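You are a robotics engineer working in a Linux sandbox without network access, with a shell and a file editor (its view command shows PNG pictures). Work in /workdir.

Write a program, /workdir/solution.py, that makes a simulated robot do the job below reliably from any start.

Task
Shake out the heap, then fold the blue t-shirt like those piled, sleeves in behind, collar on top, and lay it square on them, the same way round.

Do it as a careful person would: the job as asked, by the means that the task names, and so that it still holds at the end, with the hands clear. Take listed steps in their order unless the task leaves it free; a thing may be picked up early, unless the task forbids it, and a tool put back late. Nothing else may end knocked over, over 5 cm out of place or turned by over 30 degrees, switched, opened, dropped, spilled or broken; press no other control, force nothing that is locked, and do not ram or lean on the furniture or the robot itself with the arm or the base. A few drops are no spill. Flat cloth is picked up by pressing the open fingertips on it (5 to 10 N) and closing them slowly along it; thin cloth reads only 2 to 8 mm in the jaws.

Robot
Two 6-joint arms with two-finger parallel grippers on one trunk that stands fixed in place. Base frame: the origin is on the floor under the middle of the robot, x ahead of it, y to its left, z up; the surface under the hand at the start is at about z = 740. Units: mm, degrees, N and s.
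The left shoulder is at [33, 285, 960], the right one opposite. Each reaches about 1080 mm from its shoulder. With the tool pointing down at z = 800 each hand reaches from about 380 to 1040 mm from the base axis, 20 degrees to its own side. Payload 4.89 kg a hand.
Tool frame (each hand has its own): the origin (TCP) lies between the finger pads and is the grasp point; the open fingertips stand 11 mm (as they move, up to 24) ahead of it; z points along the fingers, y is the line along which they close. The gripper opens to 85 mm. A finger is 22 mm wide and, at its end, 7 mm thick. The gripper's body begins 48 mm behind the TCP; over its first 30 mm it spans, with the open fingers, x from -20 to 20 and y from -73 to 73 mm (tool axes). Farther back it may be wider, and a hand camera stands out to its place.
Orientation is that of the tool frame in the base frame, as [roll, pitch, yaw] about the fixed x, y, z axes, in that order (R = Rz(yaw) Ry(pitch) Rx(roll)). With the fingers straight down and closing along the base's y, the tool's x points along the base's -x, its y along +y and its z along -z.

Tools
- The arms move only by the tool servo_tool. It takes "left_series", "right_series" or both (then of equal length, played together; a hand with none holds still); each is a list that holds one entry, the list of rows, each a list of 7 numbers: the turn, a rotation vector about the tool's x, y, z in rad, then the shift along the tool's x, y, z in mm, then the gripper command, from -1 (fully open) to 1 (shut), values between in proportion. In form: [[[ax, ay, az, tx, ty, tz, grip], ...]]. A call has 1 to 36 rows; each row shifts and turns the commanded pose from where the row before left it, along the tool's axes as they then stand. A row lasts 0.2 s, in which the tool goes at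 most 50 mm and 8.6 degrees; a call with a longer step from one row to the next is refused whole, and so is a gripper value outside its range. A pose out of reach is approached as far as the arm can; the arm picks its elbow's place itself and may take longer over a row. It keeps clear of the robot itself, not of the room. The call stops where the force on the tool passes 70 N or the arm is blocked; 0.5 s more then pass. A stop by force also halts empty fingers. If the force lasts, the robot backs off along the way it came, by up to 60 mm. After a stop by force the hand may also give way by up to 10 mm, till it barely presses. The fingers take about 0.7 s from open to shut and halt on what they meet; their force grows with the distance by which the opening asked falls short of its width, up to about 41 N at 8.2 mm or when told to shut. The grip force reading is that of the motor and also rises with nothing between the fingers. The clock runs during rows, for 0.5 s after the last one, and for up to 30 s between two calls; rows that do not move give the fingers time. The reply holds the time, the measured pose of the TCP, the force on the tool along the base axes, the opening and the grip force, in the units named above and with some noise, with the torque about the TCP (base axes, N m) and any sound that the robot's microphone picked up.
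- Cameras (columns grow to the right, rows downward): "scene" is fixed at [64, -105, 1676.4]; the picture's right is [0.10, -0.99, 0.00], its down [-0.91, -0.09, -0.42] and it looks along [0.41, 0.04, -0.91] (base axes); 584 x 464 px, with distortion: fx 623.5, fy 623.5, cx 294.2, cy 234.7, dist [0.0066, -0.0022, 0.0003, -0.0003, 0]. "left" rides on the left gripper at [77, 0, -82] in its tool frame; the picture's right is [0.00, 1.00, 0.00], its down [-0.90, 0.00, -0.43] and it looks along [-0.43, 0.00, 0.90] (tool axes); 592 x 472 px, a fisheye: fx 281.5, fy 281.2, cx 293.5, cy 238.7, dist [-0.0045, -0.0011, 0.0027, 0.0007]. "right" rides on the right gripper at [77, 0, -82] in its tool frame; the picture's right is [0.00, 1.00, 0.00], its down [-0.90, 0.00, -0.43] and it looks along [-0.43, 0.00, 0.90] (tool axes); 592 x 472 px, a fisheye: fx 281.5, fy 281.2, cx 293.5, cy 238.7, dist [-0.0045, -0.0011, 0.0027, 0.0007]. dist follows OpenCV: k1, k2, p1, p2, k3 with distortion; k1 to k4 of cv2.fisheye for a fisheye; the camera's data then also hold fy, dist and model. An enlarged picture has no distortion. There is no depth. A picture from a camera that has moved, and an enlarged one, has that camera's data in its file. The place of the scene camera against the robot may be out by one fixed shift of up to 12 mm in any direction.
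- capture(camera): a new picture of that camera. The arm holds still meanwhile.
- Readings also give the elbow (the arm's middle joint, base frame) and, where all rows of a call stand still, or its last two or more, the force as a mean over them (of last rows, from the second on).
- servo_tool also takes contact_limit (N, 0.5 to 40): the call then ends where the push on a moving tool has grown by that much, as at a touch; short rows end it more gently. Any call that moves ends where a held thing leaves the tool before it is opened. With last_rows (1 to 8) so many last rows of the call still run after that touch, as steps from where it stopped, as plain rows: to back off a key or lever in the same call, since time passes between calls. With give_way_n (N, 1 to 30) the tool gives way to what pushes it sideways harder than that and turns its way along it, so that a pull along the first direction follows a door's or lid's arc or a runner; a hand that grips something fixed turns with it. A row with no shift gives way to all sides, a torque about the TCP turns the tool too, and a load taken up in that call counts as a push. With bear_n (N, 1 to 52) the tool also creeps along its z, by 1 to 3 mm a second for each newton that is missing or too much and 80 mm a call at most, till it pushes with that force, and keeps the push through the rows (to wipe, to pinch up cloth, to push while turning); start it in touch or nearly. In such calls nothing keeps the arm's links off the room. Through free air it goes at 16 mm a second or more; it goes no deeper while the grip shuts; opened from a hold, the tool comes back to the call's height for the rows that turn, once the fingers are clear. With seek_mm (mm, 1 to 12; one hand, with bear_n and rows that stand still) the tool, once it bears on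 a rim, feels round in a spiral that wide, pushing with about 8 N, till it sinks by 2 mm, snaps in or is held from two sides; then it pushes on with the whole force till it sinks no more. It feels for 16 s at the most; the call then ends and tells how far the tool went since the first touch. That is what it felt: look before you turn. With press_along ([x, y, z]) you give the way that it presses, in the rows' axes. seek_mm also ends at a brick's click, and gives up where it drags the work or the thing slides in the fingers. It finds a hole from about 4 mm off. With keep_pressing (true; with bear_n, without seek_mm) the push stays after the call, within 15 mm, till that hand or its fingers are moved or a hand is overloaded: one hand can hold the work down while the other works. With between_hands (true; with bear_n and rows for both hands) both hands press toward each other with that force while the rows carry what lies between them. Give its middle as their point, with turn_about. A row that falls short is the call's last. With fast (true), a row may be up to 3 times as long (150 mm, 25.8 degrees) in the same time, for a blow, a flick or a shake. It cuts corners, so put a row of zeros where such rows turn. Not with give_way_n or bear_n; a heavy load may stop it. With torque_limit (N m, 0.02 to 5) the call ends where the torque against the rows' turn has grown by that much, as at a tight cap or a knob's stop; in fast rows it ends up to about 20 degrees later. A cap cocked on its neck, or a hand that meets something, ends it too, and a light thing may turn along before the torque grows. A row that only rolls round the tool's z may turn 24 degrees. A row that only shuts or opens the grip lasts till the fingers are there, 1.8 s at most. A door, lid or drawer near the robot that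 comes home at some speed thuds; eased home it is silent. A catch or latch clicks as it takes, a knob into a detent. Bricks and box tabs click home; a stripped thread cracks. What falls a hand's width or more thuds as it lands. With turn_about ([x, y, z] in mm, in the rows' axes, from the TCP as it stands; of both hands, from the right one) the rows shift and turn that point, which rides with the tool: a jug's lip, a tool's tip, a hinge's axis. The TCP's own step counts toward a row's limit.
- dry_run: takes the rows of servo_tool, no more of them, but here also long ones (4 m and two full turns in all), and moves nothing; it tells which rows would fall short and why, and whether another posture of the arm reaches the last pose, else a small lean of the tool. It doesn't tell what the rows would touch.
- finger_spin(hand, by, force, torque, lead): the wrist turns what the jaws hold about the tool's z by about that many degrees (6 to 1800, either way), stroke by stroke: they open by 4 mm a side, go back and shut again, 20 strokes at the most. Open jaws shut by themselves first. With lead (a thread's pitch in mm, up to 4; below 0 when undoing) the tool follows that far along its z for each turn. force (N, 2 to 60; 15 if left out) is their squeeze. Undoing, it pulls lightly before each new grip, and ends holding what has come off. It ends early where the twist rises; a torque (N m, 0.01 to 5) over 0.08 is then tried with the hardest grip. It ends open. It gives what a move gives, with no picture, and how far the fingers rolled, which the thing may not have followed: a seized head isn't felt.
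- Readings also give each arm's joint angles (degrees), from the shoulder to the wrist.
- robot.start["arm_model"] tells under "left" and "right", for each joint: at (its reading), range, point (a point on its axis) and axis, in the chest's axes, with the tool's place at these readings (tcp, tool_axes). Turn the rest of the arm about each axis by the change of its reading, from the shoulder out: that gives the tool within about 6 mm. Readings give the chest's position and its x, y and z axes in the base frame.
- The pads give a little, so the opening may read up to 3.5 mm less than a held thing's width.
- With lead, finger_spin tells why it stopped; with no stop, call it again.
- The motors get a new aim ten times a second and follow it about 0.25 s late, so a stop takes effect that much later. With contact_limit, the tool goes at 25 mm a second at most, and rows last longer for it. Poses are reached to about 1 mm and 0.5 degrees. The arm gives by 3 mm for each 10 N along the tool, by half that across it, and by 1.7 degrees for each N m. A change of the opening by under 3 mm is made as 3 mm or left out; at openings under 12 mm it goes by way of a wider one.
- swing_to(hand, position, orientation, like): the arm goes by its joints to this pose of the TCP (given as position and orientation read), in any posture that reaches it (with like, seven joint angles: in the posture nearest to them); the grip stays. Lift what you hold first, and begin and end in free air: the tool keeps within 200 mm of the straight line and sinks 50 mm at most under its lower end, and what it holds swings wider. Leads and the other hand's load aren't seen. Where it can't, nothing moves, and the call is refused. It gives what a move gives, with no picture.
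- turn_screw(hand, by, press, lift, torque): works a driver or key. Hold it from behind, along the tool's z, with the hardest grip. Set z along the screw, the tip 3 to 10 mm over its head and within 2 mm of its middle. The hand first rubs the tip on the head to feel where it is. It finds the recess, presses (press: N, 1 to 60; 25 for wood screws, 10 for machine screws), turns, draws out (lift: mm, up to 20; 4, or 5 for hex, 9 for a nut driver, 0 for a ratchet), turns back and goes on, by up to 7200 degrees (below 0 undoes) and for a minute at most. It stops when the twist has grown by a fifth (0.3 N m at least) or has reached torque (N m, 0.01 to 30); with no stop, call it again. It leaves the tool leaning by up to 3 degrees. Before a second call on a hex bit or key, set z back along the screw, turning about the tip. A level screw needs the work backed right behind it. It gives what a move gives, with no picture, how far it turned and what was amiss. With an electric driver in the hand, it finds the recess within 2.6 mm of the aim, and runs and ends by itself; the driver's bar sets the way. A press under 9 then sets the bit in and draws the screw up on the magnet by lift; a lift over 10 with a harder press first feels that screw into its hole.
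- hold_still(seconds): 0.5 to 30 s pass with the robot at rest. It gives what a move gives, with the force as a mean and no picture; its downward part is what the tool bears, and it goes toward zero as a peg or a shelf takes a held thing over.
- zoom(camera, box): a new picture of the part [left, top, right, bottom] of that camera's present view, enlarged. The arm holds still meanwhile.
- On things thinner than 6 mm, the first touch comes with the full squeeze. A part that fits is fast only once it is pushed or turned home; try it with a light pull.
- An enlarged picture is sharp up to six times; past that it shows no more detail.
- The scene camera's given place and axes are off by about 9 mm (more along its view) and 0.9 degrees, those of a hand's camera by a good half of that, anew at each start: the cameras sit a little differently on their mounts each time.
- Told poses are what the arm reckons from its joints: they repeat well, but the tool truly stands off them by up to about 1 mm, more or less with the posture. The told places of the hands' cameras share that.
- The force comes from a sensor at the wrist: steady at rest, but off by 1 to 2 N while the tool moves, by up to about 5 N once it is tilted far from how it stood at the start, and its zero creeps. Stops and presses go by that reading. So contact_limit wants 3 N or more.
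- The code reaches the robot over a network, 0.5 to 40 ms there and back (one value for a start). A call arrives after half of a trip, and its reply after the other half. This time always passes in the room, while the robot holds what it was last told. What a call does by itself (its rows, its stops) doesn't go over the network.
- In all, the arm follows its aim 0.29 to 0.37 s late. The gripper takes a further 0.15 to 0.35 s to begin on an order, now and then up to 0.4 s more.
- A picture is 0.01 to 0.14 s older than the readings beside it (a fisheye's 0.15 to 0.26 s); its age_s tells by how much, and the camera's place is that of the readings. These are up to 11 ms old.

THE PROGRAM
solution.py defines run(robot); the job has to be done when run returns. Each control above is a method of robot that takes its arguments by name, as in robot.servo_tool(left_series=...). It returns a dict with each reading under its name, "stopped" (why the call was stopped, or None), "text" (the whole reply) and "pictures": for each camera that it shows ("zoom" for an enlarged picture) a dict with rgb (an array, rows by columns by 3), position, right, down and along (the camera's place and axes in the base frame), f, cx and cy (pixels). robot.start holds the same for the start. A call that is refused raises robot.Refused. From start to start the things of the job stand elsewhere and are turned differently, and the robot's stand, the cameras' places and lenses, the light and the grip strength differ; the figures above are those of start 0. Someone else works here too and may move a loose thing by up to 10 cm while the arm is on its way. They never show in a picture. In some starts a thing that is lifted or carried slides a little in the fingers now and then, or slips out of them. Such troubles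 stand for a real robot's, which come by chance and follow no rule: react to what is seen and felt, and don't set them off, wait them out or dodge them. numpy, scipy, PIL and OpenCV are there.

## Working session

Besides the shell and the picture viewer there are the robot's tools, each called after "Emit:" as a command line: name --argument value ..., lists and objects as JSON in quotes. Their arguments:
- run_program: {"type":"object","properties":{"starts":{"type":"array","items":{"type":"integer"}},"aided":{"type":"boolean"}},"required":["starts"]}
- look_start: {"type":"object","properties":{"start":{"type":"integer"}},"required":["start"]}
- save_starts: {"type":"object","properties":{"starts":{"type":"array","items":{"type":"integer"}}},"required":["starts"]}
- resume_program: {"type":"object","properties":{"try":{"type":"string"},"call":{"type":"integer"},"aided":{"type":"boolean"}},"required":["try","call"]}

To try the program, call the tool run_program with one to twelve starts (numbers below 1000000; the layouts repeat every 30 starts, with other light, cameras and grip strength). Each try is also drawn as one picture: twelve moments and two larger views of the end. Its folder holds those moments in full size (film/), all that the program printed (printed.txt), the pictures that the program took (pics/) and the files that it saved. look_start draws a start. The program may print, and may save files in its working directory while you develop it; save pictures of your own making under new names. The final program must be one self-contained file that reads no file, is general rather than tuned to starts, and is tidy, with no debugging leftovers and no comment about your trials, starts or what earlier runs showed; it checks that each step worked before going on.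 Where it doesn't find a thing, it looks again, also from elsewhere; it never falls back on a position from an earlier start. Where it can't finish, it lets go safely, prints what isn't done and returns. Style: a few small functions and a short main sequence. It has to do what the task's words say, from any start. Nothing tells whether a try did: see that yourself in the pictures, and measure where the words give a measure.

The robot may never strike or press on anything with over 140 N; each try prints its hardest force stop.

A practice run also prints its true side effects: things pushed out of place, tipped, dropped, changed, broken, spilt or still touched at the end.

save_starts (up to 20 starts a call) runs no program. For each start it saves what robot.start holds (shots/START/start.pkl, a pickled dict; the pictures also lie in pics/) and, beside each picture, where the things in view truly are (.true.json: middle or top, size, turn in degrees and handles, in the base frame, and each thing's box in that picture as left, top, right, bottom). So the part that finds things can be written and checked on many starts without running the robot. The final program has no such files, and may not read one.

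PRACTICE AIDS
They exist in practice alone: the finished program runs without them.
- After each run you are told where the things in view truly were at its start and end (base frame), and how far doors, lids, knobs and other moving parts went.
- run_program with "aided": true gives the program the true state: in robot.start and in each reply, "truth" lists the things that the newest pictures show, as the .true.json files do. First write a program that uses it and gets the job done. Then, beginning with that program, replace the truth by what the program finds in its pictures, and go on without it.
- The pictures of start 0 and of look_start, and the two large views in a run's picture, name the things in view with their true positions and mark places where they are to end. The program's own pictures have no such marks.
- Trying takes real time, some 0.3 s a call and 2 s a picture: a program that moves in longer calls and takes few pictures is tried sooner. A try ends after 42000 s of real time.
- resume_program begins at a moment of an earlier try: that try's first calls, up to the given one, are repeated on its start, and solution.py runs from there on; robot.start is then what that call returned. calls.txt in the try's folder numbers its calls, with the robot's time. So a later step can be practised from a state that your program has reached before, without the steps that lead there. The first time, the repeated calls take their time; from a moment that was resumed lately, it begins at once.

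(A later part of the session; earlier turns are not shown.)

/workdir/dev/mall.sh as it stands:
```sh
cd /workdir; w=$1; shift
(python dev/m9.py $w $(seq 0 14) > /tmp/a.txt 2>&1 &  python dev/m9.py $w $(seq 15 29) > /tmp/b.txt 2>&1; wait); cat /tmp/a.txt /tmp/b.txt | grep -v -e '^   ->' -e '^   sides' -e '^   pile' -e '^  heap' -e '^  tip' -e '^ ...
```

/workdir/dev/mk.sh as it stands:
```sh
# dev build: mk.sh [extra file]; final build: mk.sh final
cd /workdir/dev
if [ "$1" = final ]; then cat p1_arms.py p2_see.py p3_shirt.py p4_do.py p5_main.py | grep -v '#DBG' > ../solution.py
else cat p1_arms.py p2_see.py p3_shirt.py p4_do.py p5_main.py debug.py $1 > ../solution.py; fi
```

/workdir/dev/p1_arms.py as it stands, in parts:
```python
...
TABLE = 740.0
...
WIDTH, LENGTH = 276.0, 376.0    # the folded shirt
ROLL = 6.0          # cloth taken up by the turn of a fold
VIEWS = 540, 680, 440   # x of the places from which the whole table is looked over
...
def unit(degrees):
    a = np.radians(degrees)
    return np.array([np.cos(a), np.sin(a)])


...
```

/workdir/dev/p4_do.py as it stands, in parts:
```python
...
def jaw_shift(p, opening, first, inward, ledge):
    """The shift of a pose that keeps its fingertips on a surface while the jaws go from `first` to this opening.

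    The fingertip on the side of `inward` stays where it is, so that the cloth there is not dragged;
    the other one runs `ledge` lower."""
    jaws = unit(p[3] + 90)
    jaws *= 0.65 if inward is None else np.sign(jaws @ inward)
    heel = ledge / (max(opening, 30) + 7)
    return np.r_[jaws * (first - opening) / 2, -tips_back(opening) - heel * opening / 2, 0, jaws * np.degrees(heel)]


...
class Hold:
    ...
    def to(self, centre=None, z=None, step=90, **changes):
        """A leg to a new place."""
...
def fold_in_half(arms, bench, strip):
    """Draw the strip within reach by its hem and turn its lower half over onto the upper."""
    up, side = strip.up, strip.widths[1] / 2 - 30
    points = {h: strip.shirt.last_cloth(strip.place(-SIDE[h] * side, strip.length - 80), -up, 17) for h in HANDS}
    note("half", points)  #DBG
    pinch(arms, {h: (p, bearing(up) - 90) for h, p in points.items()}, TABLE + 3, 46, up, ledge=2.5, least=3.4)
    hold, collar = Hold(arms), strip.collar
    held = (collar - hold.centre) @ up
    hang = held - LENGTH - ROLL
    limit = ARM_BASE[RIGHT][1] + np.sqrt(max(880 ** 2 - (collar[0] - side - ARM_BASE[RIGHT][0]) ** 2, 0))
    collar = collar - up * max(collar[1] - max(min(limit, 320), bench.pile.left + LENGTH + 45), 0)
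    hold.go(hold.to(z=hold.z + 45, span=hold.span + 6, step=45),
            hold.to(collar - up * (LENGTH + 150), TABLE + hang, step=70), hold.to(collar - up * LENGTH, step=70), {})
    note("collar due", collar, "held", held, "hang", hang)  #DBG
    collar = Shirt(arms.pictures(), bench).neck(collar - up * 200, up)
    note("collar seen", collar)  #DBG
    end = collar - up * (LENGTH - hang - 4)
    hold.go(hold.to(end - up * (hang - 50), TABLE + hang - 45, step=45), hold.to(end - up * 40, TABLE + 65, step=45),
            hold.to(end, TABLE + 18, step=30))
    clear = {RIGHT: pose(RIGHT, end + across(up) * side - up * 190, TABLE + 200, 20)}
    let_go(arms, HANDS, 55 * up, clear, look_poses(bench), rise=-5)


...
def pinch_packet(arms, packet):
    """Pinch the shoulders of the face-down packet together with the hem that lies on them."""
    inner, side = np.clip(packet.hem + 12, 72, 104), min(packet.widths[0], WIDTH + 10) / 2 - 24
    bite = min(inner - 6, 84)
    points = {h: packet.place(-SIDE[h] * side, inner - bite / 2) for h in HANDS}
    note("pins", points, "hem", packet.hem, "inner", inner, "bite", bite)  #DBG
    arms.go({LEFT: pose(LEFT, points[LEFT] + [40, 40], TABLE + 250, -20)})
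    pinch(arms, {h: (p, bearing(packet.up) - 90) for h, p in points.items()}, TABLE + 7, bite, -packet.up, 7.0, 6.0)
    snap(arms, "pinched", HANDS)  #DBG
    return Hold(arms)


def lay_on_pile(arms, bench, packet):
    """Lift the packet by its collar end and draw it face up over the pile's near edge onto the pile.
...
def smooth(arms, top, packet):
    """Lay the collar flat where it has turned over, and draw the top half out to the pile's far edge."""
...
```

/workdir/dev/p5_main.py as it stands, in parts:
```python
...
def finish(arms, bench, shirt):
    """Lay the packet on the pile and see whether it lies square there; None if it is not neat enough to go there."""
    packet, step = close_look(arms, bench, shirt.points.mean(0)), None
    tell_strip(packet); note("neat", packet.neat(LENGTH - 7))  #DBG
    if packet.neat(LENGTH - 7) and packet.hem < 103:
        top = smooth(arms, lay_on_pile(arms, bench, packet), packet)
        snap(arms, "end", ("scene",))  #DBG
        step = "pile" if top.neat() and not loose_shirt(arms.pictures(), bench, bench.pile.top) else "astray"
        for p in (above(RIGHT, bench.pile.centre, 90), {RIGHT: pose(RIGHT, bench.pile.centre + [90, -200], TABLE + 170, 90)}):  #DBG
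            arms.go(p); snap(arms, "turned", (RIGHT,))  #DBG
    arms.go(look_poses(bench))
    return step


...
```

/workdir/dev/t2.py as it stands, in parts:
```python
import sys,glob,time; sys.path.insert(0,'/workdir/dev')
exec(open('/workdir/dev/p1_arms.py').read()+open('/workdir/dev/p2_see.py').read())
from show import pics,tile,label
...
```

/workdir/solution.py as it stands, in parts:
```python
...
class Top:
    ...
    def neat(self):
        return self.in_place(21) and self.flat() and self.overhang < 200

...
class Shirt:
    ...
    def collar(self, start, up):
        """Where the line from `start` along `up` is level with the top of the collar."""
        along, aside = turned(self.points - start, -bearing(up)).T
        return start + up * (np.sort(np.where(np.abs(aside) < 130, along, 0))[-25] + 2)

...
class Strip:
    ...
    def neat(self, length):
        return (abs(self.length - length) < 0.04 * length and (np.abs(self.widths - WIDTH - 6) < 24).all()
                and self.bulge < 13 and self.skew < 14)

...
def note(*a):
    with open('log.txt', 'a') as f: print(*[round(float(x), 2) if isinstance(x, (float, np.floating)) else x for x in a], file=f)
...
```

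View /workdir/out/m.png

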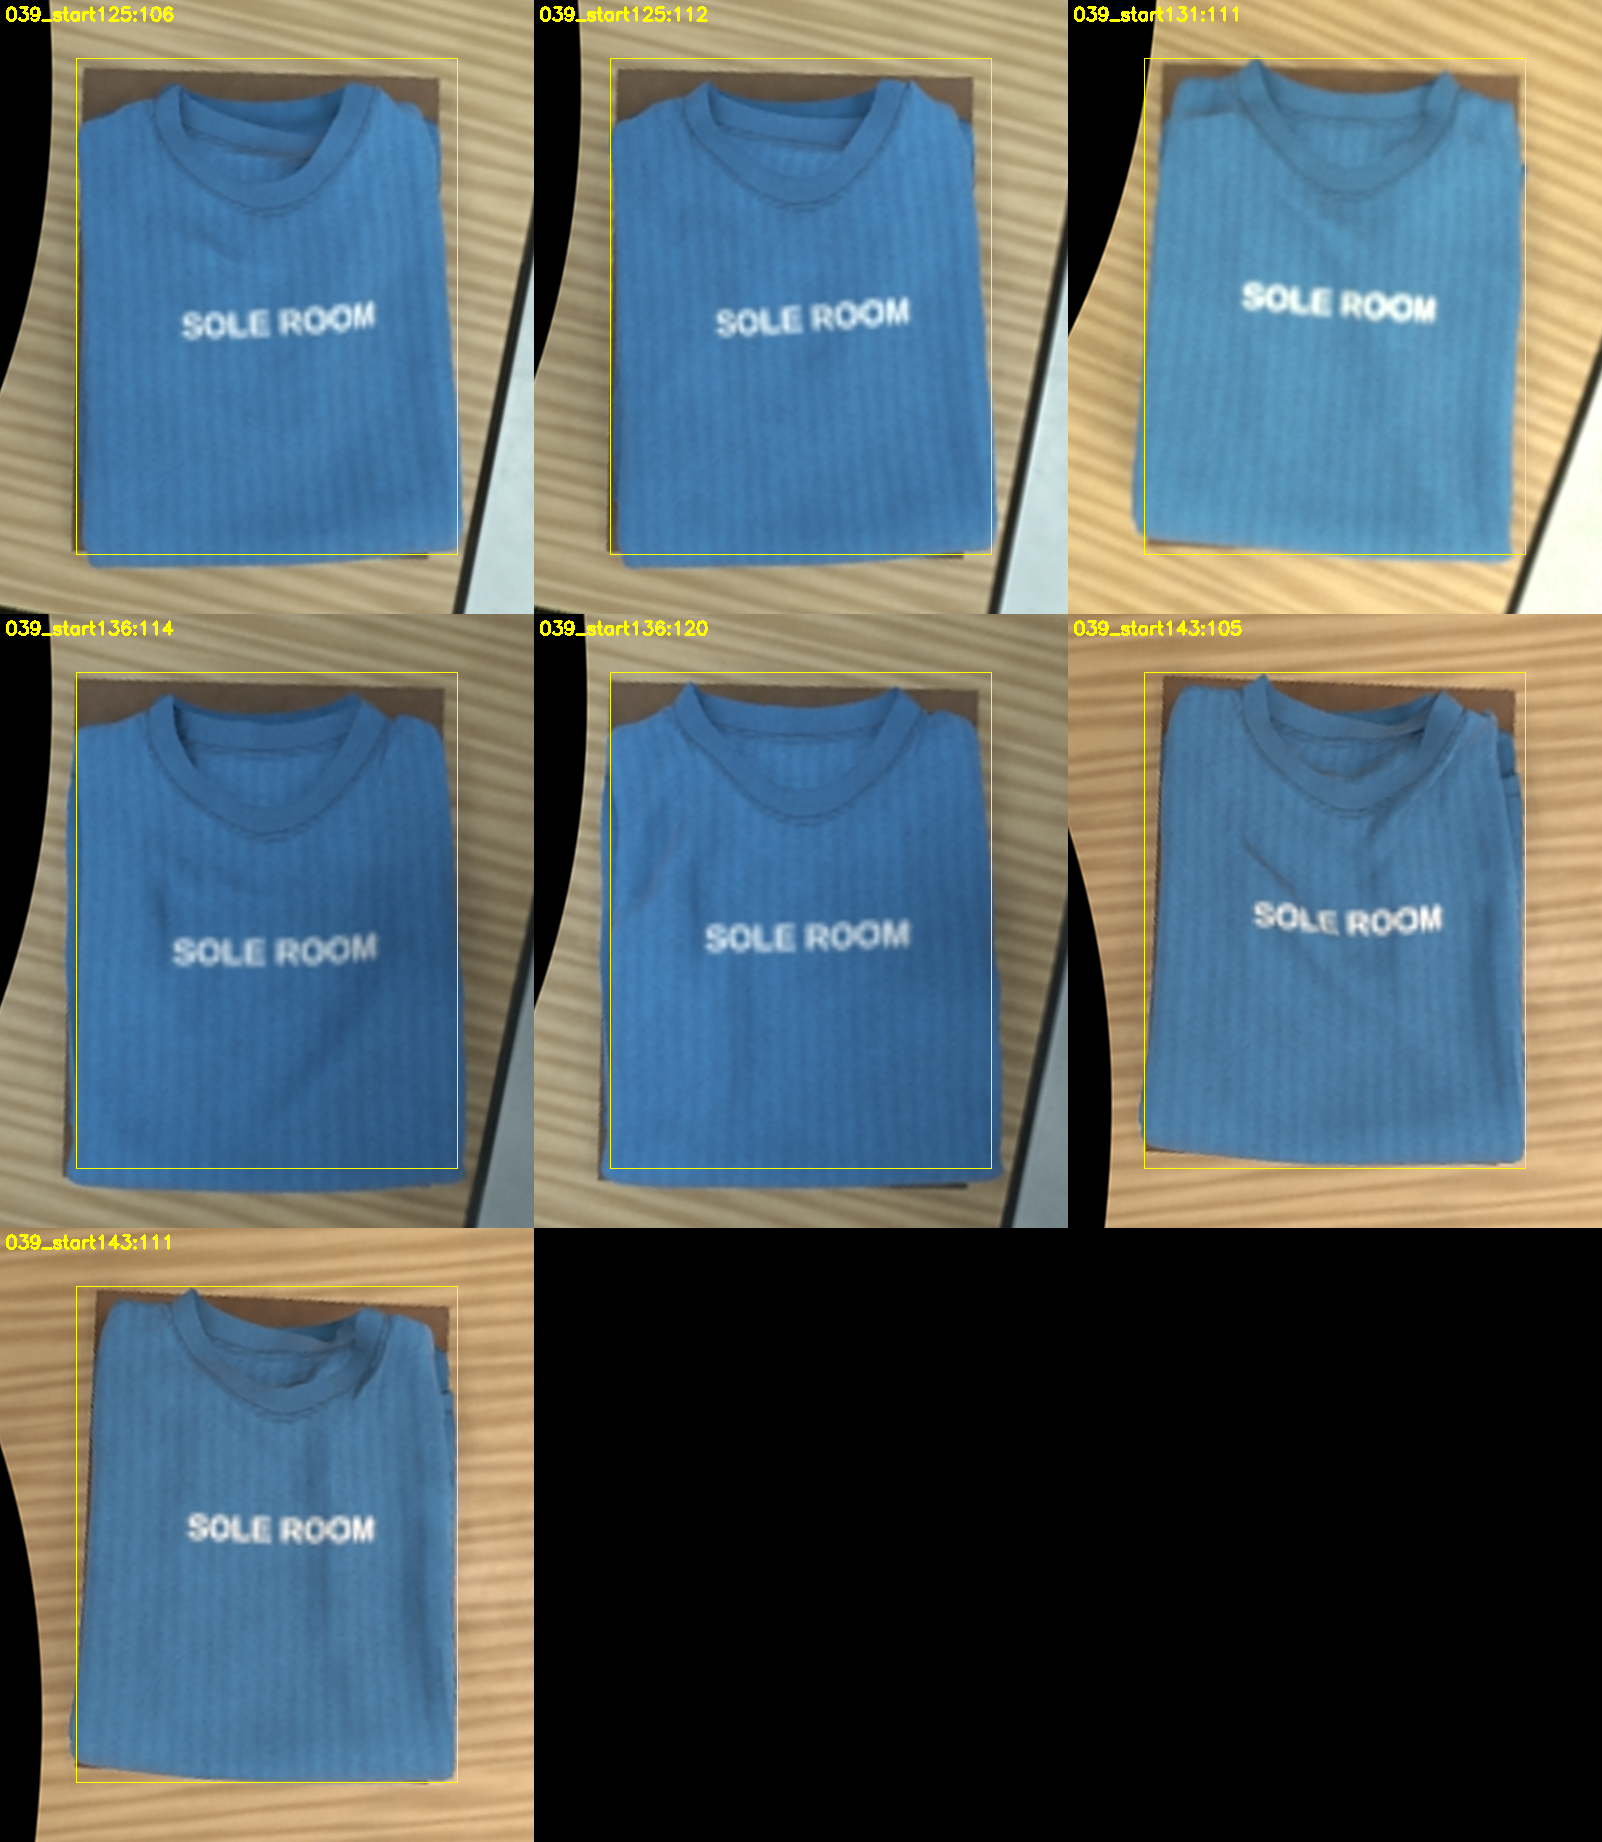

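```bash
cd /workdir; cat dev/r6.py; for r in runs/039_start1{25,28,31,36,41,43} runs/031_start67; do echo == $r; grep -A7 '^side' $r/log.txt | grep -E '^side|rows 10' | cut -c1-170; done; grep -A22 '^#45$' runs/039_start131/texts.txt | cut -c1-300;  grep -A22 '^#46$' runs/039_start131/texts.txt | cut -c1-400
```

```text
def run(robot):
    arms, bench, packet = resumed(robot, 378)
    packet.hem = 88
    try:
        top = lay_on_pile(arms, bench, packet)
        snap(arms, "laid", ("scene",))
        smooth(arms, top, packet)
    except Trouble as why:
        note("TROUBLE", why); snap(arms, "trouble", ("scene", "left", "right")); return
    views(arms, bench)


def within(hand, xy, most):
    return xy - unit(-6) * 122
== runs/039_start125
side {'left': array([640., 396.]), 'right': array([968., -72.])} 54
#46 rows 10 t=98.2 (+3.3) real 150 |l [654 404 766] F[-2.  -2.8 12. ] w3.9 |r [952 -81 770] F[-0.6  4.  11.1] w5.3 
side {'left': array([839.5, 499.8]), 'right': array([771.9, -79.2])} 0
#55 rows 10 t=118.8 (+3.4) real 151 |l [816 502 766] F[ 2.  -1.9 11.7] w3.6 |r [749 -76 767] F[ 3.4  0.4 11.5] w3.9 
side {'left': array([703.2, 547.5]), 'right': array([691.5, -51.4])} 0
#65 rows 10 t=140.1 (+3.4) real 142 |l [679 549 766] F[-0.4 -0.8 10.6] w4.5 |r [668 -51 767] F[ 3.4  0.2 12.7] w4.5 
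== runs/039_start128
side {'left': array([473.1, 283.3]), 'right': array([ 886., -124.])} 54
#46 rows 10 t=93.0 (+3.6) real 159 |l [485 295 767] F[ 0.7 -0.5  4. ] w4.1 |r [ 876 -135  767] F[ 1.4  3.  10.9] w6.0 
side {'left': array([713.7, 469.4]), 'right': array([ 659.9, -110. ])} 0
#56 rows 10 t=114.3 (+3.6) real 162 |l [690 472 766] F[ 2.1 -1.7 12.2] w4.3 |r [ 637 -108  766] F[2.5 0.5 9.3] w4.3 
side {'left': array([632. , 485.9]), 'right': array([ 597.3, -121.3])} 0
#66 rows 10 t=135.1 (+3.4) real 143 |l [609 486 767] F[ 3.8 -0.8 10.8] w4.3 |r [ 574 -120  766] F[ 1.6  0.4 10.7] w3.6 
side {'left': array([718., 384.]), 'right': array([ 904., -130.])} 54
#162 rows 10 t=345.6 (+3.4) real 169 |l [734 390 766] F[-0.2 -0.3 10.4] w4.3 |r [ 890 -134  766] F[ 1.9  1.6 10.1] w5.2 
side {'left': array([758. , 429.4]), 'right': array([608., -86.])} 54
#171 rows 10 t=365.2 (+2.7) real 151 |l [773 426 767] F[-3.8  1.1 12.4] w4.3 |r [595 -81 768] F[ 3.7  0.4 13.8] w4.8 
== runs/039_start131
side {'left': array([370.2, 269.5]), 'right': array([ 790., -164.])} 54
#46 rows 10 t=93.0 (+3.2) real 120 |l [385 278 768] F[-0.4  0.   3.5] w4.4 |r [ 778 -174  765] F[-1.2  0.7  2.7] w4.0 stopped in row 10 (left hand): the force on the tool
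side {'left': array([373.2, 263.4]), 'right': array([ 782., -168.])} 54
#54 rows 10 t=103.9 (+2.6) real 98 |l [388 271 768] F[0.1 0.3 2.7] w4.0 |r [ 771 -179  764] F[-3.9  1.9 10.3] w4.4 
side {'left': array([691.2, 461.4]), 'right': array([ 648.6, -121.1])} 0
#63 rows 10 t=122.6 (+3.2) real 146 |l [668 464 767] F[ 3.6 -0.6 13.5] w4.8 |r [ 625 -119  767] F[ 3.7 -0.1 13.4] w4.0 
side {'left': array([643.9, 467.1]), 'right': array([ 609.2, -137.2])} 0
#72 rows 10 t=142.1 (+2.7) real 104 |l [622 469 767] F[ 3.8 -0.4 14.4] w4.4 |r [ 586 -136  767] F[ 3.8  0.4 13.5] w5.3 
== runs/039_start136
side {'left': array([617.9, 325.4]), 'right': array([ 994., -146.])} 54
#55 rows 10 t=110.5 (+3.4) real 140 |l [631 334 766] F[-2.4 -2.7 12.4] w4.8 |r [ 975 -152  768] F[ 1.9  3.6 10.5] w6.9 
#56 rows 10 t=114.1 (+3.6) real 116 |l [ 911  503 1284] F[-0.3  0.8 -4. ] w4.1 |r [ 866 -102 1285] F[-0.4  1.   0.1] w4.3 
side {'left': array([864.8, 509.3]), 'right': array([834.3, -81.3])} 0
#64 rows 10 t=132.1 (+3.3) real 144 |l [841 510 766] F[ 2.  -0.8  8.4] w3.6 |r [812 -80 766] F[ 3.6  0.5 10.4] w6.0 
side {'left': array([773. , 521.4]), 'right': array([735.2, -77.3])} 0
#74 rows 10 t=152.1 (+2.7) real 124 |l [750 523 766] F[ 3.2 -0.1  9.9] w3.6 |r [712 -76 766] F[4.  0.9 9.6] w4.1 
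== runs/039_start141
side {'left': array([409.1, 306.8]), 'right': array([ 832., -128.])} 54
#46 rows 10 t=88.4 (+3.4) real 104 |l [422 316 766] F[-10.9  -2.   51.8] w4.0 |r [ 821 -139  766] F[1.4 1.2 6.6] w4.5 
side {'left': array([664.9, 509.7]), 'right': array([652.1, -71.2])} 0
#56 rows 10 t=108.1 (+2.7) real 114 |l [642 510 766] F[ 3.4 -0.4 10.8] w4.0 |r [630 -71 767] F[ 3.5  0.3 11.8] w4.5 
side {'left': array([641. , 507.2]), 'right': array([ 613.3, -111.3])} 0
#65 rows 10 t=126.3 (+2.6) real 126 |l [618 509 766] F[ 3.7 -0.5 12. ] w4.5 |r [ 590 -110  767] F[ 3.5 -0.3  9.8] w4.5 
side {'left': array([419.6, 305.6]), 'right': array([ 842., -128.])} 54
#162 rows 10 t=341.2 (+2.6) real 80 |l [432 314 766] F[-0.5  0.5  3.8] w3.2 |r [ 831 -136  767] F[-1.2  0.3  5.4] w4.8 stopped in row 10 (left hand): the force on the too
side {'left': array([429. , 298.4]), 'right': array([ 824., -118.])} 54
#170 rows 10 t=353.2 (+3.4) real 134 |l [441 309 766] F[0.2 0.2 4.2] w4.0 |r [ 813 -128  764] F[2.2 1.8 6.1] w6.0 
side {'left': array([685.6, 482. ]), 'right': array([ 596., -100.])} 54
#179 rows 10 t=373.3 (+3.3) real 130 |l [701 480 766] F[-3.9  1.1 13.2] w7.2 |r [581 -98 766] F[ 1.3  0.7 11.7] w2.8 
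== runs/039_start143
side {'left': array([510., 306.]), 'right': array([ 888., -126.])} 54
#47 rows 10 t=97.8 (+3.5) real 145 |l [522 316 766] F[-7.6 -2.5 32.3] w4.4 |r [ 876 -133  764] F[3.9 2.9 8.1] w4.8 
side {'left': array([773.3, 461.1]), 'right': array([ 653.3, -115.3])} 0
#57 rows 10 t=118.8 (+3.4) real 148 |l [749 466 766] F[ 0.8  0.2 10. ] w4.8 |r [ 630 -111  766] F[ 3.4 -1.  10. ] w3.7 
side {'left': array([634.1, 485. ]), 'right': array([ 611.4, -123.1])} 0
#66 rows 10 t=138.3 (+3.4) real 157 |l [611 485 766] F[ 2.6 -0.4  9.3] w4.4 |r [ 589 -122  766] F[ 2.6  1.2 10.1] w4.4 
== runs/031_start67
side {'left': array([408.4, 256.3]), 'right': array([ 790., -178.])} 54
#110 rows 10 t=228.2 (+3.0) real 96 |l [423 266 767] F[-0.1 -1.   0.4] w4.0 |r [ 779 -188  769] F[0.2 1.1 3. ] w4.0 stopped in row 10 (left hand): the force on the tool p
#45
time: 89.8
left_position: [373.8, 266.8, 764.2]
left_orientation: [179.9, -9.8, 133.8]
left_force: [-0.5, 0.2, 6.6]
left_mean force: [-0.25, 0.17, 6.61]
left_torque: [-0.1, -0.01, 0.01]
left_grip_width: 50.8
left_grasp_force: 1.1
left_joint angles: [8.0, 13.9, 0.0, 141.5, 147.7, 96.1, -37.8]
left_elbow: [159.9, 399.1, 1372.9]
right_position: [788.8, -162.2, 761.8]
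right_orientation: [179.9, -3.7, -45.9]
right_force: [-2.0, 1.7, 6.8]
right_mean force: [-2.08, 0.98, 6.58]
right_torque: [0.08, 0.01, 0.01]
right_grip_width: 50.4
right_grasp_force: 0.4
right_joint angles: [10.5, 51.7, 0.0, 73.1, 126.7, 93.1, -123.7]
right_elbow: [386.8, -351.9, 1223.2]
right joints allow a turn about the tool's z of: [290.0, -50.0]
chest position: [-0.1, 0.1, 959.9]
chest axes: [[1.0, 0.0, 0.0003], [0.0, 1.0, 0.0], [-0.0003, 0.0, 1.0]]
#46
time: 93.0
left_position: [385.2, 277.6, 768.0]
left_orientation: [-179.8, -9.9, 134.0]
left_force: [-0.4, 0.0, 3.5]
left_torque: [-0.1, -0.03, 0.01]
left_grip_width: 4.4
left_grasp_force: 4.1
left_joint angles: [6.0, 13.8, 0.0, 140.5, 146.5, 96.2, -39.6]
left_elbow: [160.0, 401.9, 1373.1]
right_position: [778.3, -173.9, 765.3]
right_orientation: [-179.8, -3.8, -46.2]
right_force: [-1.2, 0.7, 2.7]
right_torque: [0.01, 0.13, -0.01]
right_grip_width: 4.0
right_grasp_force: 8.9
right_joint angles: [9.7, 49.7, 0.0, 76.6, 128.5, 93.1, -124.1]
right_elbow: [378.2, -357.9, 1235.1]
left joints allow a turn about the tool's z of: [130.0, -210.0]
right joints allow a turn about the tool's z of: [300.0, -50.0]
chest position: [-0.0, 0.1, 959.9]
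chest axes: [[1.0, -0.0001, 0.0002], [0.0001, 1.0, 0.0], [-0.0002, 0.0, 1.0]]
stops so far: 1, the hardest at 70 N
```

```bash
cd /workdir; cat > dev/t28.py <<'E'
import re,glob,numpy as np
rows=[]
for d in sorted(glob.glob('/workdir/runs/03[019]_*')+glob.glob('/workdir/runs/028_*')):
    try: L=open(d+'/log.txt').read().split('\n'); T=open(d+'/texts.txt').read()
    except: continue
    for i,l in enumerate(L):
        if L[i-1].startswith('press') and l.startswith('#') and not L[i+1].startswith('press'):
            n=l.split()[0]; t=T.split(n+'\n')[1].split('\n#')[0]
            g=lambda k: np.array(eval(re.search(k+r': (.*)',t)[1]))
            for h in('left','right'):
                if f'|{h[0]} ' not in l: continue
                p=g(h+'_position'); r=np.hypot(p[0]-60,p[1]-(420 if h=='left' else -420))
                rows.append((h,round(r),d[-12:],n,p.round(),g(h+'_orientation').round(),g(h+'_force'),g(h+'_grip_width'),g(h+'_grasp_force'),g(h+'_joint angles').round(),'STOP' if 'stopped' in l else ''))
for r in sorted(rows,key=lambda r:r[:2]):
    if r[1]<520 or r[6][2]>22 or r[6][2]<5 or r[-1]: print(*r)
print(len(rows))
E
python dev/t28.py | cut -c1-200
```

```text
left 355 039_start131 #46 [385. 278. 768.] [-180.  -10.  134.] [-0.4  0.   3.5] 4.4 4.1 [  6.  14.   0. 140. 146.  96. -40.] STOP
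left 360 039_start131 #54 [388. 271. 768.] [-180.   -9.  134.] [0.1 0.3 2.7] 4.0 10.8 [  7.  14.   0. 140. 147.  96. -39.] 
left 370 /030_start88 #47 [389. 251. 768.] [-180.   -6.  135.] [-1.6 -0.4  6.9] 3.5 7.5 [  8.  14.   0. 140. 150.  94. -36.] STOP
left 377 039_start141 #46 [422. 316. 766.] [-180.   -6.  134.] [-10.9  -2.   51.8] 4.0 8.9 [ -2.  15.   0. 140. 152.  94. -48.] 
left 380 /030_start88 #137 [406. 264. 767.] [-180.   -4.  134.] [ 0.2 -1.8 14.3] 4.5 9.5 [  5.  15.   0. 141. 153.  92. -40.] 
left 382 /030_start88 #55 [399. 243. 767.] [180.  -3. 134.] [-4.3  0.3 21.9] 4.0 41.0 [  8.  15.   0. 141. 153.  92. -37.] 
left 387 039_start141 #162 [432. 314. 766.] [-180.   -2.  134.] [-0.5  0.5  3.8] 3.2 41.8 [ -3.  16.   0. 141. 154.  92. -49.] STOP
left 394 /031_start67 #110 [423. 266. 767.] [-180.   -1.  131.] [-0.1 -1.   0.4] 4.0 10.3 [  3.  16.   0. 140. 156.  90. -45.] STOP
left 397 039_start141 #170 [441. 309. 766.] [180.  -1. 134.] [0.2 0.2 4.2] 4.0 41.7 [ -3.  16.   0. 140. 156.  91. -50.] 
left 424 /030_start84 #57 [480. 364. 766.] [-180.    0.  120.] [-8.7 -1.2 42.8] 3.1 4.5 [-11.  19.   0. 136. 154.  90. -71.] 
left 443 039_start128 #46 [485. 295. 767.] [180.   0. 135.] [ 0.7 -0.5  4. ] 4.1 7.8 [ -1.  20.   0. 133. 154.  90. -46.] 
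left 466 /030_start86 #57 [409. 110. 766.] [-180.   -0.  134.] [ 0.5 -0.9  4.7] 3.6 10.5 [ 25.  22.   0. 129. 151.  90. -21.] 
left 467 /031_start80 #45 [495. 250. 767.] [180.   0. 134.] [ 0.1 -1.   4.9] 3.2 44.9 [  5.  22.   0. 129. 152.  90. -41.] 
left 473 039_start143 #47 [522. 316. 766.] [-180.    0.  131.] [-7.6 -2.5 32.3] 4.4 3.6 [ -4.  23.   0. 128. 151.  90. -53.] 
left 475 /030_start69 #46 [534. 445. 766.] [180.   0. 132.] [-1.3 -2.8  9.5] 4.3 10.5 [-19.  23.   0. 128. 151.  90. -68.] 
left 478 039_start141 #97 [470. 174. 772.] [180.   0. 163.] [-0.4 -2.8  6.2] 4.5 9.5 [ 15.  22.   0. 128. 150.  90.  -2.] 
left 480 /030_start84 #103 [540. 403. 768.] [-180.   -6.  113.] [-3.3 -1.1 15.4] 4.9 8.1 [-11.  24.   0. 125. 148.  96. -78.] 
left 491 039_start128 #98 [480. 166. 772.] [-180.    0.  163.] [-0.7 -3.3  8.8] 4.3 37.3 [ 15.  23.   0. 126. 150.  90.  -2.] 
left 502 /030_start84 #91 [562. 408. 766.] [-180.   -7.  112.] [-3.2 -2.8 18.8] 3.5 40.9 [-11.  26.   0. 121. 146.  97. -79.] 
left 509 /031_start67 #118 [567. 469. 766.] [180.   0. 109.] [-1.8 -0.4 10.3] 3.2 43.2 [-21.  26.   0. 122. 148.  90. -92.] 
left 514 031_start118 #54 [571. 368. 766.] [180.   0. 110.] [-3.6  0.1 11.8] 4.4 6.2 [ -9.  26.   0. 122. 148.  90. -79.] 
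left 552 /030_start88 #117 [605. 504. 766.] [179.  -6. 105.] [0.5 0.2 5.5] 39.7 1.0 [-20.  30.   0. 116. 147.  96. -95.] STOP
left 691 /030_start61 #95 [729. 247. 769.] [-169.   -1.  177.] [-0.8  1.9  3.4] 7.9 11.7 [ -1.  42.   0.  90. 131.  79.  -4.] 
right 331 /030_start86 #93 [ 339. -243.  768.] [176. -13. 179.] [-1.4 -2.6 10.5] 6.8 16.4 [  5.  10.   0. 144. 142.  85.   6.] 
right 340 /030_start86 #35 [ 373. -287.  766.] [-179.  -13. -113.] [ 5.  -0.7 10.3] 4.7 42.3 [  8.  14.   0. 143. 150. 101. -58.] 
right 377 031_start114 #71 [ 360. -191.  768.] [ 176.   -7. -179.] [-0.3 -3.8 14.6] 6.8 5.5 [ 13.  14.   0. 141. 149.  85.  12.] 
right 389 /030_start84 #123 [ 377. -195.  766.] [-180.   -0. -120.] [ 3.7 -1.4 12.3] 5.9 9.1 [ 16.  16.   0. 142. 157.  90. -45.] 
right 392 031_start114 #35 [ 376. -188.  767.] [ 180.    0. -113.] [ 3.4 -0.5 13.4] 4.7 31.6 [ 16.  16.   0. 141. 157.  90. -51.] 
right 395 /030_start84 #34 [ 378. -186.  766.] [ 180.    0. -120.] [ 2.7 -1.4 11.7] 3.5 40.7 [ 16.  16.   0. 141. 157.  90. -44.] 
right 397 /030_start84 #77 [ 390. -201.  764.] [-179.    0. -112.] [ 4.9 -1.5  8.3] 4.9 12.0 [ 14.  17.   0. 141. 158.  90. -54.] 
right 404 /031_start80 #34 [ 365. -156.  766.] [ 180.    0. -132.] [ 2.7 -1.8 11.2] 4.1 8.0 [ 21.  17.   0. 140. 156.  90. -27.] 
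right 405 /031_start80 #79 [ 335. -122.  766.] [176.  -1. 177.] [-5.2 -6.7 33.3] 4.3 6.4 [ 26.  16.   0. 141. 158.  87.  29.] 
right 406 039_start141 #132 [ 349. -135.  765.] [-180.    0. -132.] [ 2.5 -1.7 11. ] 6.8 15.0 [ 25.  17.   0. 139. 157.  90. -23.] 
right 409 031_start118 #90 [ 355. -137.  767.] [ 176.    0. -180.] [ 0.2 -1.9 14.1] 6.9 10.0 [ 22.  17.   0. 141. 159.  87.  22.] 
right 410 039_start141 #151 [ 351. -130.  764.] [-180.    0. -118.] [ 4.1 -1.5  6. ] 4.5 10.3 [ 26.  18.   0. 138. 156.  90. -36.] 
right 413 039_start128 #149 [ 344. -120.  768.] [ 180.    1. -134.] [ 2.6 -3.7 17.2] 6.9 15.2 [ 27.  17.   0. 138. 156.  90. -18.] 
right 416 031_start118 #34 [ 364. -137.  768.] [-180.   -0. -123.] [ 4.7 -2.  16.4] 8.1 16.6 [ 24.  18.   0. 138. 155.  90. -32.] 
right 419 /030_start88 #104 [ 371. -139.  764.] [-180.    0. -120.] [ 5.1 -4.2 10. ] 4.8 10.9 [ 24.  19.   0. 137. 156.  90. -37.] 
right 422 /031_start67 #98 [ 369. -132.  765.] [-180.    0. -126.] [ 2.1 -1.3 10.1] 4.0 42.7 [ 24.  19.   0. 137. 156.  90. -29.] 
right 423 039_start131 #34 [ 360. -122.  764.] [-180.   -0. -127.] [ 0.9 -2.6  8.2] 4.4 34.6 [ 26.  19.   0. 136. 155.  90. -27.] 
right 425 /031_start67 #34 [ 383. -144.  766.] [-180.    0. -128.] [ 2.4 -1.8 10.7] 4.4 10.8 [ 22.  19.   0. 136. 156.  90. -30.] 
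right 425 039_start131 #88 [ 347. -107.  768.] [ 176.    3. -180.] [-0.1 -3.5 12.3] 7.7 13.7 [ 28.  18.   0. 140. 162.  88.  28.] 
right 427 /030_start88 #35 [ 379. -135.  764.] [-179.    0. -118.] [ 5.7 -4.6 12.6] 5.1 10.9 [ 24.  19.   0. 136. 156.  90. -38.] 
right 427 /031_start67 #66 [ 382. -139.  764.] [-180.    0. -128.] [-0.7 -0.8 11.9] 5.2 9.1 [ 23.  19.   0. 136. 155.  90. -30.] 
right 430 039_start128 #82 [ 357. -109.  768.] [ 177.    3. -179.] [-0.6 -3.5 14.8] 3.6 37.0 [ 27.  19.   0. 138. 162.  88.  26.] 
right 446 039_start143 #82 [353. -83. 767.] [176.   3. 180.] [-0.5 -3.1 15.7] 4.1 28.8 [ 30.  20.   0. 136. 160.  88.  31.] 
right 448 039_start141 #81 [342. -72. 767.] [ 176.    4. -179.] [-0.7 -2.2 14. ] 4.0 41.3 [ 33.  20.   0. 136. 162.  89.  32.] 
right 455 039_start141 #35 [372. -89. 764.] [-180.    0. -130.] [ 5.5 -6.5 13.6] 3.2 8.5 [ 30.  22.   0. 131. 153.  90. -21.] 
right 457 039_start128 #34 [382. -95. 765.] [ 180.    0. -134.] [ 1.5 -0.8  8.7] 3.6 36.9 [ 28.  22.   0. 131. 153.  90. -17.] 
right 466 039_start143 #34 [383. -84. 766.] [-180.    0. -130.] [ 2.4 -1.1  9.4] 5.2 5.5 [ 30.  22.   0. 130. 152.  90. -21.] 
right 468 039_start128 #114 [387. -86. 765.] [-180.    0. -132.] [ 1.7 -1.1  6.8] 6.9 6.2 [ 29.  23.   0. 130. 152.  90. -18.] 
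right 468 039_start141 #113 [387. -84. 766.] [-180.    0. -118.] [ 3.3 -0.7  9.9] 5.5 8.4 [ 29.  22.   0. 129. 152.  90. -33.] 
right 469 031_start114 #46 [ 409. -106.  766.] [-180.    0. -117.] [-2.2 -2.4 25.4] 3.6 23.5 [ 25.  22.   0. 129. 152.  90. -38.] 
right 515 039_start136 #34 [ 466. -103.  767.] [ 180.    0. -113.] [ 3.9 -0.5 13.7] 3.6 20.9 [ 23.  26.   0. 121. 148.  90. -44.] 
right 734 031_start118 #105 [353. 253. 768.] [-169.    2. -176.] [0.7 1.7 4.5] 7.1 16.9 [ 59.  51.   0.  72. 115.  98.  56.] 
right 742 /030_start88 #55 [ 758. -169.  765.] [180.   0. -46.] [0.8 1.7 4.9] 6.7 12.1 [   9.   48.    0.   79.  127.   90. -125.] 
right 755 /031_start67 #110 [ 779. -188.  769.] [-180.   -2.  -49.] [0.2 1.1 3. ] 4.0 43.2 [   8.   49.    0.   77.  128.   92. -123.] STOP
right 759 039_start131 #46 [ 778. -174.  765.] [-180.   -4.  -46.] [-1.2  0.7  2.7] 4.0 8.9 [  10.   50.    0.   77.  128.   93. -124.] STOP
right 762 /030_start88 #47 [ 783. -179.  765.] [-180.   -7.  -45.] [-1.3 -1.3  3.9] 4.8 40.6 [  10.   50.    0.   78.  131.   95. -125.] STOP
right 764 /030_start88 #137 [ 779. -161.  766.] [180.  -6. -45.] [0.4 0.2 4. ] 5.1 9.8 [  11.   50.    0.   76.  129.   95. -124.] 
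right 768 /030_start88 #117 [ 782. -158.  762.] [-180.   -1.  -75.] [-0.8  0.7  2.8] 38.1 0.4 [ 10.  52.   0.  73. 124.  91. -95.] STOP
right 821 039_start141 #162 [ 831. -136.  767.] [-180.   -3.  -45.] [-1.2  0.3  5.4] 4.8 30.5 [  12.   57.    0.   61.  120.   92. -123.] STOP
right 907 /030_start74 #110 [444. 402. 767.] [-168.   31. -175.] [-0.7  3.4  4.3] 7.9 12.8 [ 65.  76.   0.  29. 109. 123.  62.] 
right 966 /030_start74 #45 [882.  88. 765.] [-180.   34. -102.] [-0.6  0.8  4.2] 3.1 4.0 [ 17.  74.   0.  38. 130.  60. -56.] 
319
```

```bash
cd /workdir; mkdir -p dev/bak039; cp dev/p?_*.py dev/bak039/; python - <<'E'
def sub(p,*pairs):
    s=open(p).read()
    for a,b in pairs:
        assert s.count(a)==1,(p,a,s.count(a)); s=s.replace(a,b)
    open(p,'w').write(s)
sub('dev/p1_arms.py',('''ROLL = 6.0  ''','''FOLD = 371.0        # from the collar down to the cross fold; the shirt is drawn out to its length on the pile
ROLL = 6.0  '''))
sub('dev/p4_do.py',
('''    hang = held - LENGTH - ROLL
''','''    hang = held - FOLD - ROLL
'''),
('''hold.to(collar - up * (LENGTH + 150), TABLE + hang, step=70), hold.to(collar - up * LENGTH, step=70), {})''',
 '''hold.to(collar - up * (FOLD + 150), TABLE + hang, step=70), hold.to(collar - up * FOLD, step=70), {})'''),
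('''    end = collar - up * (LENGTH - hang - 4)''','''    end = collar - up * (FOLD - hang - 4)'''),
('''    inner, side = np.clip(packet.hem + 12, 72, 104), min(packet.widths[0], WIDTH + 10) / 2 - 24
    bite = min(inner - 6, 84)
''','''    inner = max(np.clip(packet.hem + 12, 72, 104), packet.hem + 4)
    bite, side = min(inner - 6, 84), min(packet.widths[0], WIDTH + 10) / 2 - 24
'''),
('''    the other one runs `ledge` lower."""
    jaws = unit(p[3] + 90)
    jaws *= 0.65 if inward is None else np.sign(jaws @ inward)
''','''    the other one runs `ledge` lower. Near the trunk the hand is drawn in, not pushed out over the table."""
    jaws = unit(p[3] + 90)
    if inward is None:
        jaws *= -0.65 if p[0] < 560 and jaws[0] > 0.4 else 0.65
    else:
        jaws *= np.sign(jaws @ inward)
'''))
sub('dev/p5_main.py',
('''    if packet.neat(LENGTH - 7) and packet.hem < 103:
        top = smooth(arms, lay_on_pile(arms, bench, packet), packet)
''','''    print(f"Folded to {packet.length:.0f} by {packet.widths.mean():.0f} mm, the hem {packet.hem:.0f} mm below the collar.")
    if packet.neat(FOLD - 2) and packet.hem < 112:
        top = smooth(arms, lay_on_pile(arms, bench, packet), packet)
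        print(f"On the pile it is turned by {top.turn:.0f} degrees and ends {top.short:.0f} mm before the far edge.")
'''),('note("neat", packet.neat(LENGTH - 7))','note("neat", packet.neat(FOLD - 2))'))
E
sh dev/mk.sh; sh dev/mall.sh hf; sh dev/mk.sh final; python -c "import solution"; python -m pyflakes solution.py 2>&1 | head; awk 'length>120{print FILENAME": "FNR": "length}' solution.py; wc -l solution.py; grep -n -E 'note\(|snap\(|tell|LIMIT|REDO|time\.' solution.py
```

```text
== 0 248.0 894.0 566.0 -227
    !!! ['lay_on_pile'] {'near': (14, (48, 7, 8))}
    !!! ['lay_on_pile'] {'near': (2, (45, 7, 8))}
== 14 444.0 1150.0 804.0 27
    !!! ['lay_on_pile', 'pinch_packet', 'pinch', 'pinch', '<lambda>'] {'near': (0, (50, 8, 2))}
    !!! ['lay_on_pile', 'pinch_packet', 'pinch', 'pinch'] {'near': (10, (40, 8, 2))}
== 15 238.0 890.0 470.0 -375
    !!! ['take_off_pile', 'trail'] {'near': (0, (48, 2, 9))}
== 24 240.0 902.0 474.0 -255
    !!! ['lay_on_pile'] {'near': (14, (46, 7, 8))}
    !!! ['lay_on_pile'] {'near': (2, (37, 7, 8))}
== 26 270.0 888.0 468.0 -358
    !!! ['lay_on_pile'] {'near': (2, (36, 7, 8))}
python3.13: No module named pyflakes
solution.py: 880: 121
solution.py: 1013: 121
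solution.py: 1018: 122
solution.py: 1028: 122
solution.py: 1101: 123
1224 solution.py
```

```bash
cd /workdir; cat > dev/lint.py <<'E'
import ast,builtins,re,symtable
src=open('/workdir/solution.py').read(); tree=ast.parse(src)
top=symtable.symtable(src,'s','exec'); G={s.get_name() for s in top.get_symbols() if s.is_assigned() or s.is_imported() or s.is_namespace()}
def walk(t):
    for s in t.get_symbols():
        if s.is_global() and s.is_referenced() and s.get_name() not in G and not hasattr(builtins,s.get_name()): print('undefined',s.get_name(),'in',t.get_name())
        if t.get_type()=='function' and s.is_local() and not s.is_referenced() and s.get_name() not in('_','self') and not any(s.get_name() in [x.get_name() for x in c.get_symbols()] for c in t.get_children()): print('unused local',s.get_name(),'in',t.get_name())
    for c in t.get_children(): walk(c)
walk(top)
names=G|{n.name for n in ast.walk(tree) if isinstance(n,ast.FunctionDef)}
for n in sorted(names):
    if len(re.findall(r'\b'+n+r'\b',src))<2: print('unused',n)
attrs={n.attr for n in ast.walk(tree) if isinstance(n,ast.Attribute) and isinstance(n.ctx,ast.Store)}
loads={n.attr for n in ast.walk(tree) if isinstance(n,ast.Attribute) and isinstance(n.ctx,ast.Load)}
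print('unused attrs',attrs-loads)
for i,l in enumerate(src.split('\n'),1):
    if len(l)>120: print(i,l)
print('triple blanks',[src[:m.start()].count('\n')+1 for m in re.finditer(r'\n\n\n\n',src)])
E
python dev/lint.py; sed -n '1085,1224p' solution.py
```

```text
unused local .0 in genexpr
unused local first in go
unused local .0 in genexpr
unused local .0 in genexpr
unused local .0 in genexpr
unused local .0 in genexpr
unused local a in offset
unused local b in offset
unused local .0 in genexpr
unused local .0 in genexpr
unused local along in neck
unused local aside in neck
unused local side in flanks
unused local angles in near_side
unused local up in crease
unused local left in crease
unused local aside in __init__
unused local .0 in genexpr
unused local x in high_poses
unused local slide in let_go
unused local rise in let_go
unused local force in press
unused local rest in press
unused local push in press
unused local least in pinch
unused local closing in pinch
unused local pressed in pinch
unused local half in to
unused local .0 in genexpr
unused local z in shake
unused local a in through
unused local b in through
unused local yaws in through
unused local shirt in spread_by_ends
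unused local .0 in genexpr
unused local yaws in fold_far_side
unused local points in fold_far_side
unused local flap in fold_far_side
unused local share in fold_far_side
unused local rise in fold_far_side
unused local side in pinch_packet
unused local rise in stroke
unused local yaw in draw_out
unused local ys in put_down
unused local x in put_down
unused attrs set()
880         return [arms.poses({LEFT: (p[:2], p[2], np.interp(s, (0, 1), yaws))}) for s in shares for p in [a + (b - a) * s]]
1013     hold.go(hold.to(z=hold.z + 40, step=40, span=hold.span + 4), hold.to(hold.centre - packet.up * 170, z - 15, step=70),
1018     ends = arms.poses({h: (within(h, p[:2] + up * (down + 20), 1036), pile.top + 16, p[3]) for h, p in arms.pose.items()})
1028     """Feel for the shirt on the pile at the first (pose, opening) of the right hand's path, and follow the path on it."""
1101     print(f"Folded to {packet.length:.0f} by {packet.widths.mean():.0f} mm, the hem {packet.hem:.0f} mm below the collar.")
triple blanks [417, 677]
    if held:
        y = bench.pile.left + 130
        apart = np.linalg.norm((arms.pose[LEFT] - arms.pose[RIGHT])[:2]) if LEFT in held else np.inf
        ys = {RIGHT: y, LEFT: min(y + apart, bench.left - 100)}
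        x = max(bench.near + 150, 450)
        arms.go(arms.poses({h: ((x, ys[h]), TABLE + 480, -90 * SIDE[h]) for h in HANDS}),
                arms.poses({h: ((min(x + 330, 880), ys[h]), TABLE + 20, -90 * SIDE[h]) for h in held}))
        return let_go(arms, held, np.array([15, 0]), look_poses(bench))
    arms.go(look_poses(bench))


# ---------------------------------------------------------------- choosing the next step

def finish(arms, bench, shirt):
    """Lay the packet on the pile and see whether it lies square there; None if it is not neat enough to go there."""
    packet, step = close_look(arms, bench, shirt.points.mean(0)), None
    print(f"Folded to {packet.length:.0f} by {packet.widths.mean():.0f} mm, the hem {packet.hem:.0f} mm below the collar.")
    if packet.neat(FOLD - 2) and packet.hem < 112:
        top = smooth(arms, lay_on_pile(arms, bench, packet), packet)
        print(f"On the pile it is turned by {top.turn:.0f} degrees and ends {top.short:.0f} mm before the far edge.")
        step = "pile" if top.neat() and not loose_shirt(arms.pictures(), bench, bench.pile.top) else "astray"
    arms.go(look_poses(bench))
    return step


def fold_strip(arms, bench, shirt):
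    """Fold the strip in half if it is neat, else let its far side fall open again; None if it is no strip."""
    strip = Strip(shirt)
    if strip.neat(HEM[1] + 8):
        fold_in_half(arms, bench, strip)
        return "half"
    if strip.length > 600:
        spread_by_side(arms, bench, {h: shirt.tip(h, lambda p: p @ [-1, SIDE[h]]) for h in HANDS})
        return "near side"


def fold_side(arms, bench, flank, last):
    """The step for a shirt that lies flat with its collar to the left; None if it is out of reach."""
    face_up = flank.lettering > 200
    if last == "near side" and not face_up and flank.sleeve() is not None:
        crease = flank.crease()
        if crease is not None and reachable(bench, {RIGHT: flank.hem_corner()}):
            fold_far_side(arms, bench, flank, crease)
            return "far side"
    shoulder, hem = (WIDTH / 2 - 3, WIDTH / 2 - 12) if face_up else (176, 140)
    points = {LEFT: flank.shoulder(shoulder), RIGHT: flank.hem(hem)}
    if reachable(bench, points):
        spread_by_side(arms, bench, points, 0, -flank.out)
        return "near side" if face_up else "side"


def spread_by_flank(arms, bench, shirt, done):
    """The step for a shirt of which a shoulder can be made out; None if there is none."""
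    flanks = [f for f in shirt.flanks() if f.score > 0.69]
    if flanks and flanks[0].up @ unit(105) < 0:
        shake_by_tip(arms, bench, shirt, -flanks[0].up - [0.3, 0])
        return "tip"
    flanks = [f for f in flanks if f.up @ unit(105) > 0]
    for f in flanks:
        if f.side == -1 and f.square() and f.up[1] > 0.85 and (step := fold_side(arms, bench, f, done[-1])):
            return step
    choices = [({LEFT: f.shoulder(out), RIGHT: f.hem_corner()}, 54) for out in (160, 125) for f in flanks]
    if done[-1] == "ends":
        choices += [(shirt.near_side(range(30, 85, 6)), 0), (shirt.near_side(range(90, 150, 6)), 54)]
    for points, slant in choices:
        if points and reachable(bench, points):
            spread_by_side(arms, bench, points, slant)
            return "side"


def open_out(arms, bench, shirt, done):
    """The step for a shirt in no known shape: it is shaken out by its tips."""
    (axis, extent), last = shirt.axis(), done[-1]
    stuck = done[-3:] == ["ends"] * 3 or done[-6:] == ["side"] * 6
    if last == "tip" and (extent > 520 or done[-2:] == ["tip"] * 2):
        spread_by_ends(arms, bench, shirt, {LEFT: axis, RIGHT: -axis})
        return "ends"
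    if last in ("ends", "side") and extent > 620 and shirt.area > 160000 and not stuck:
        way = 1 if last == "ends" else -1
        spread_by_ends(arms, bench, shirt, {LEFT: unit(90 + 24 * way), RIGHT: unit(-90 + 25 * way)})
        return "ends"
    shake_by_tip(arms, bench, shirt, axis if last == "tip" else unit(195) if done.count("tip") % 3 == 2 else -axis)
    return "tip"


def begin(arms, bench, pics, done):
    """Shake the shirt out from wherever it lies; it is looked for from high up too."""
    heap = loose_shirt(pics, bench, TABLE + 55)
    if not heap:
        arms.go(high_poses(VIEWS[len(done) % 3]))
        heap = loose_shirt(arms.pictures(), bench, TABLE + 55)
    if heap:
        shake_heap(arms, bench, heap)
    elif "half" in done:
        take_off_pile(arms, bench, ((-60, 70), (40, 70), (-60, 0))[len(done) % 3])
    else:
        raise Trouble("the shirt is not in view")
    return "heap"


def advance(arms, bench, done):
    """Look at the shirt and do what its state calls for. Gives the name of that step."""
    pics, last = arms.pictures(), done[-1]
    shirt = loose_shirt(pics, bench)
    if not shirt or shirt.axis()[1] < 360 or last in ("survey", "astray", "trouble"):
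        return begin(arms, bench, pics, done)
    if last == "half":
        return finish(arms, bench, shirt) or begin(arms, bench, pics, done)
    return (last == "far side" and fold_strip(arms, bench, shirt)
            or done[-6:] != ["side"] * 6 and spread_by_flank(arms, bench, shirt, done)
            or open_out(arms, bench, shirt, done))


def recover(arms, bench):
    for _ in range(3):
        try:
            return put_down(arms, bench)
        except Trouble as why:
            print("While letting go:", why)


def run(robot):
    arms, bench, done, troubles = Arms(robot), None, ["survey"], 0
    for steps_left in range(STEPS, 0, -1):
        if done[-1] == "pile" or troubles == 5 or done[-1] == "astray" and steps_left < 9:
            break
        try:
            bench = bench or survey(arms, VIEWS[troubles % 3])
            done.append(advance(arms, bench, done))
            troubles = 0
        except Trouble as why:
            print("Looking again:", why)
            troubles += 1
            if bench:
                done += ["trouble"] * (troubles > 1)
                recover(arms, bench)
    print("Steps:", ", ".join(done))
    print({"pile": "The shirt lies folded on the pile.",
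           "astray": "Not done: the shirt is folded, but it does not lie square on the pile."}
          .get(done[-1], "Not done: the shirt is not folded and laid on the pile."))
```

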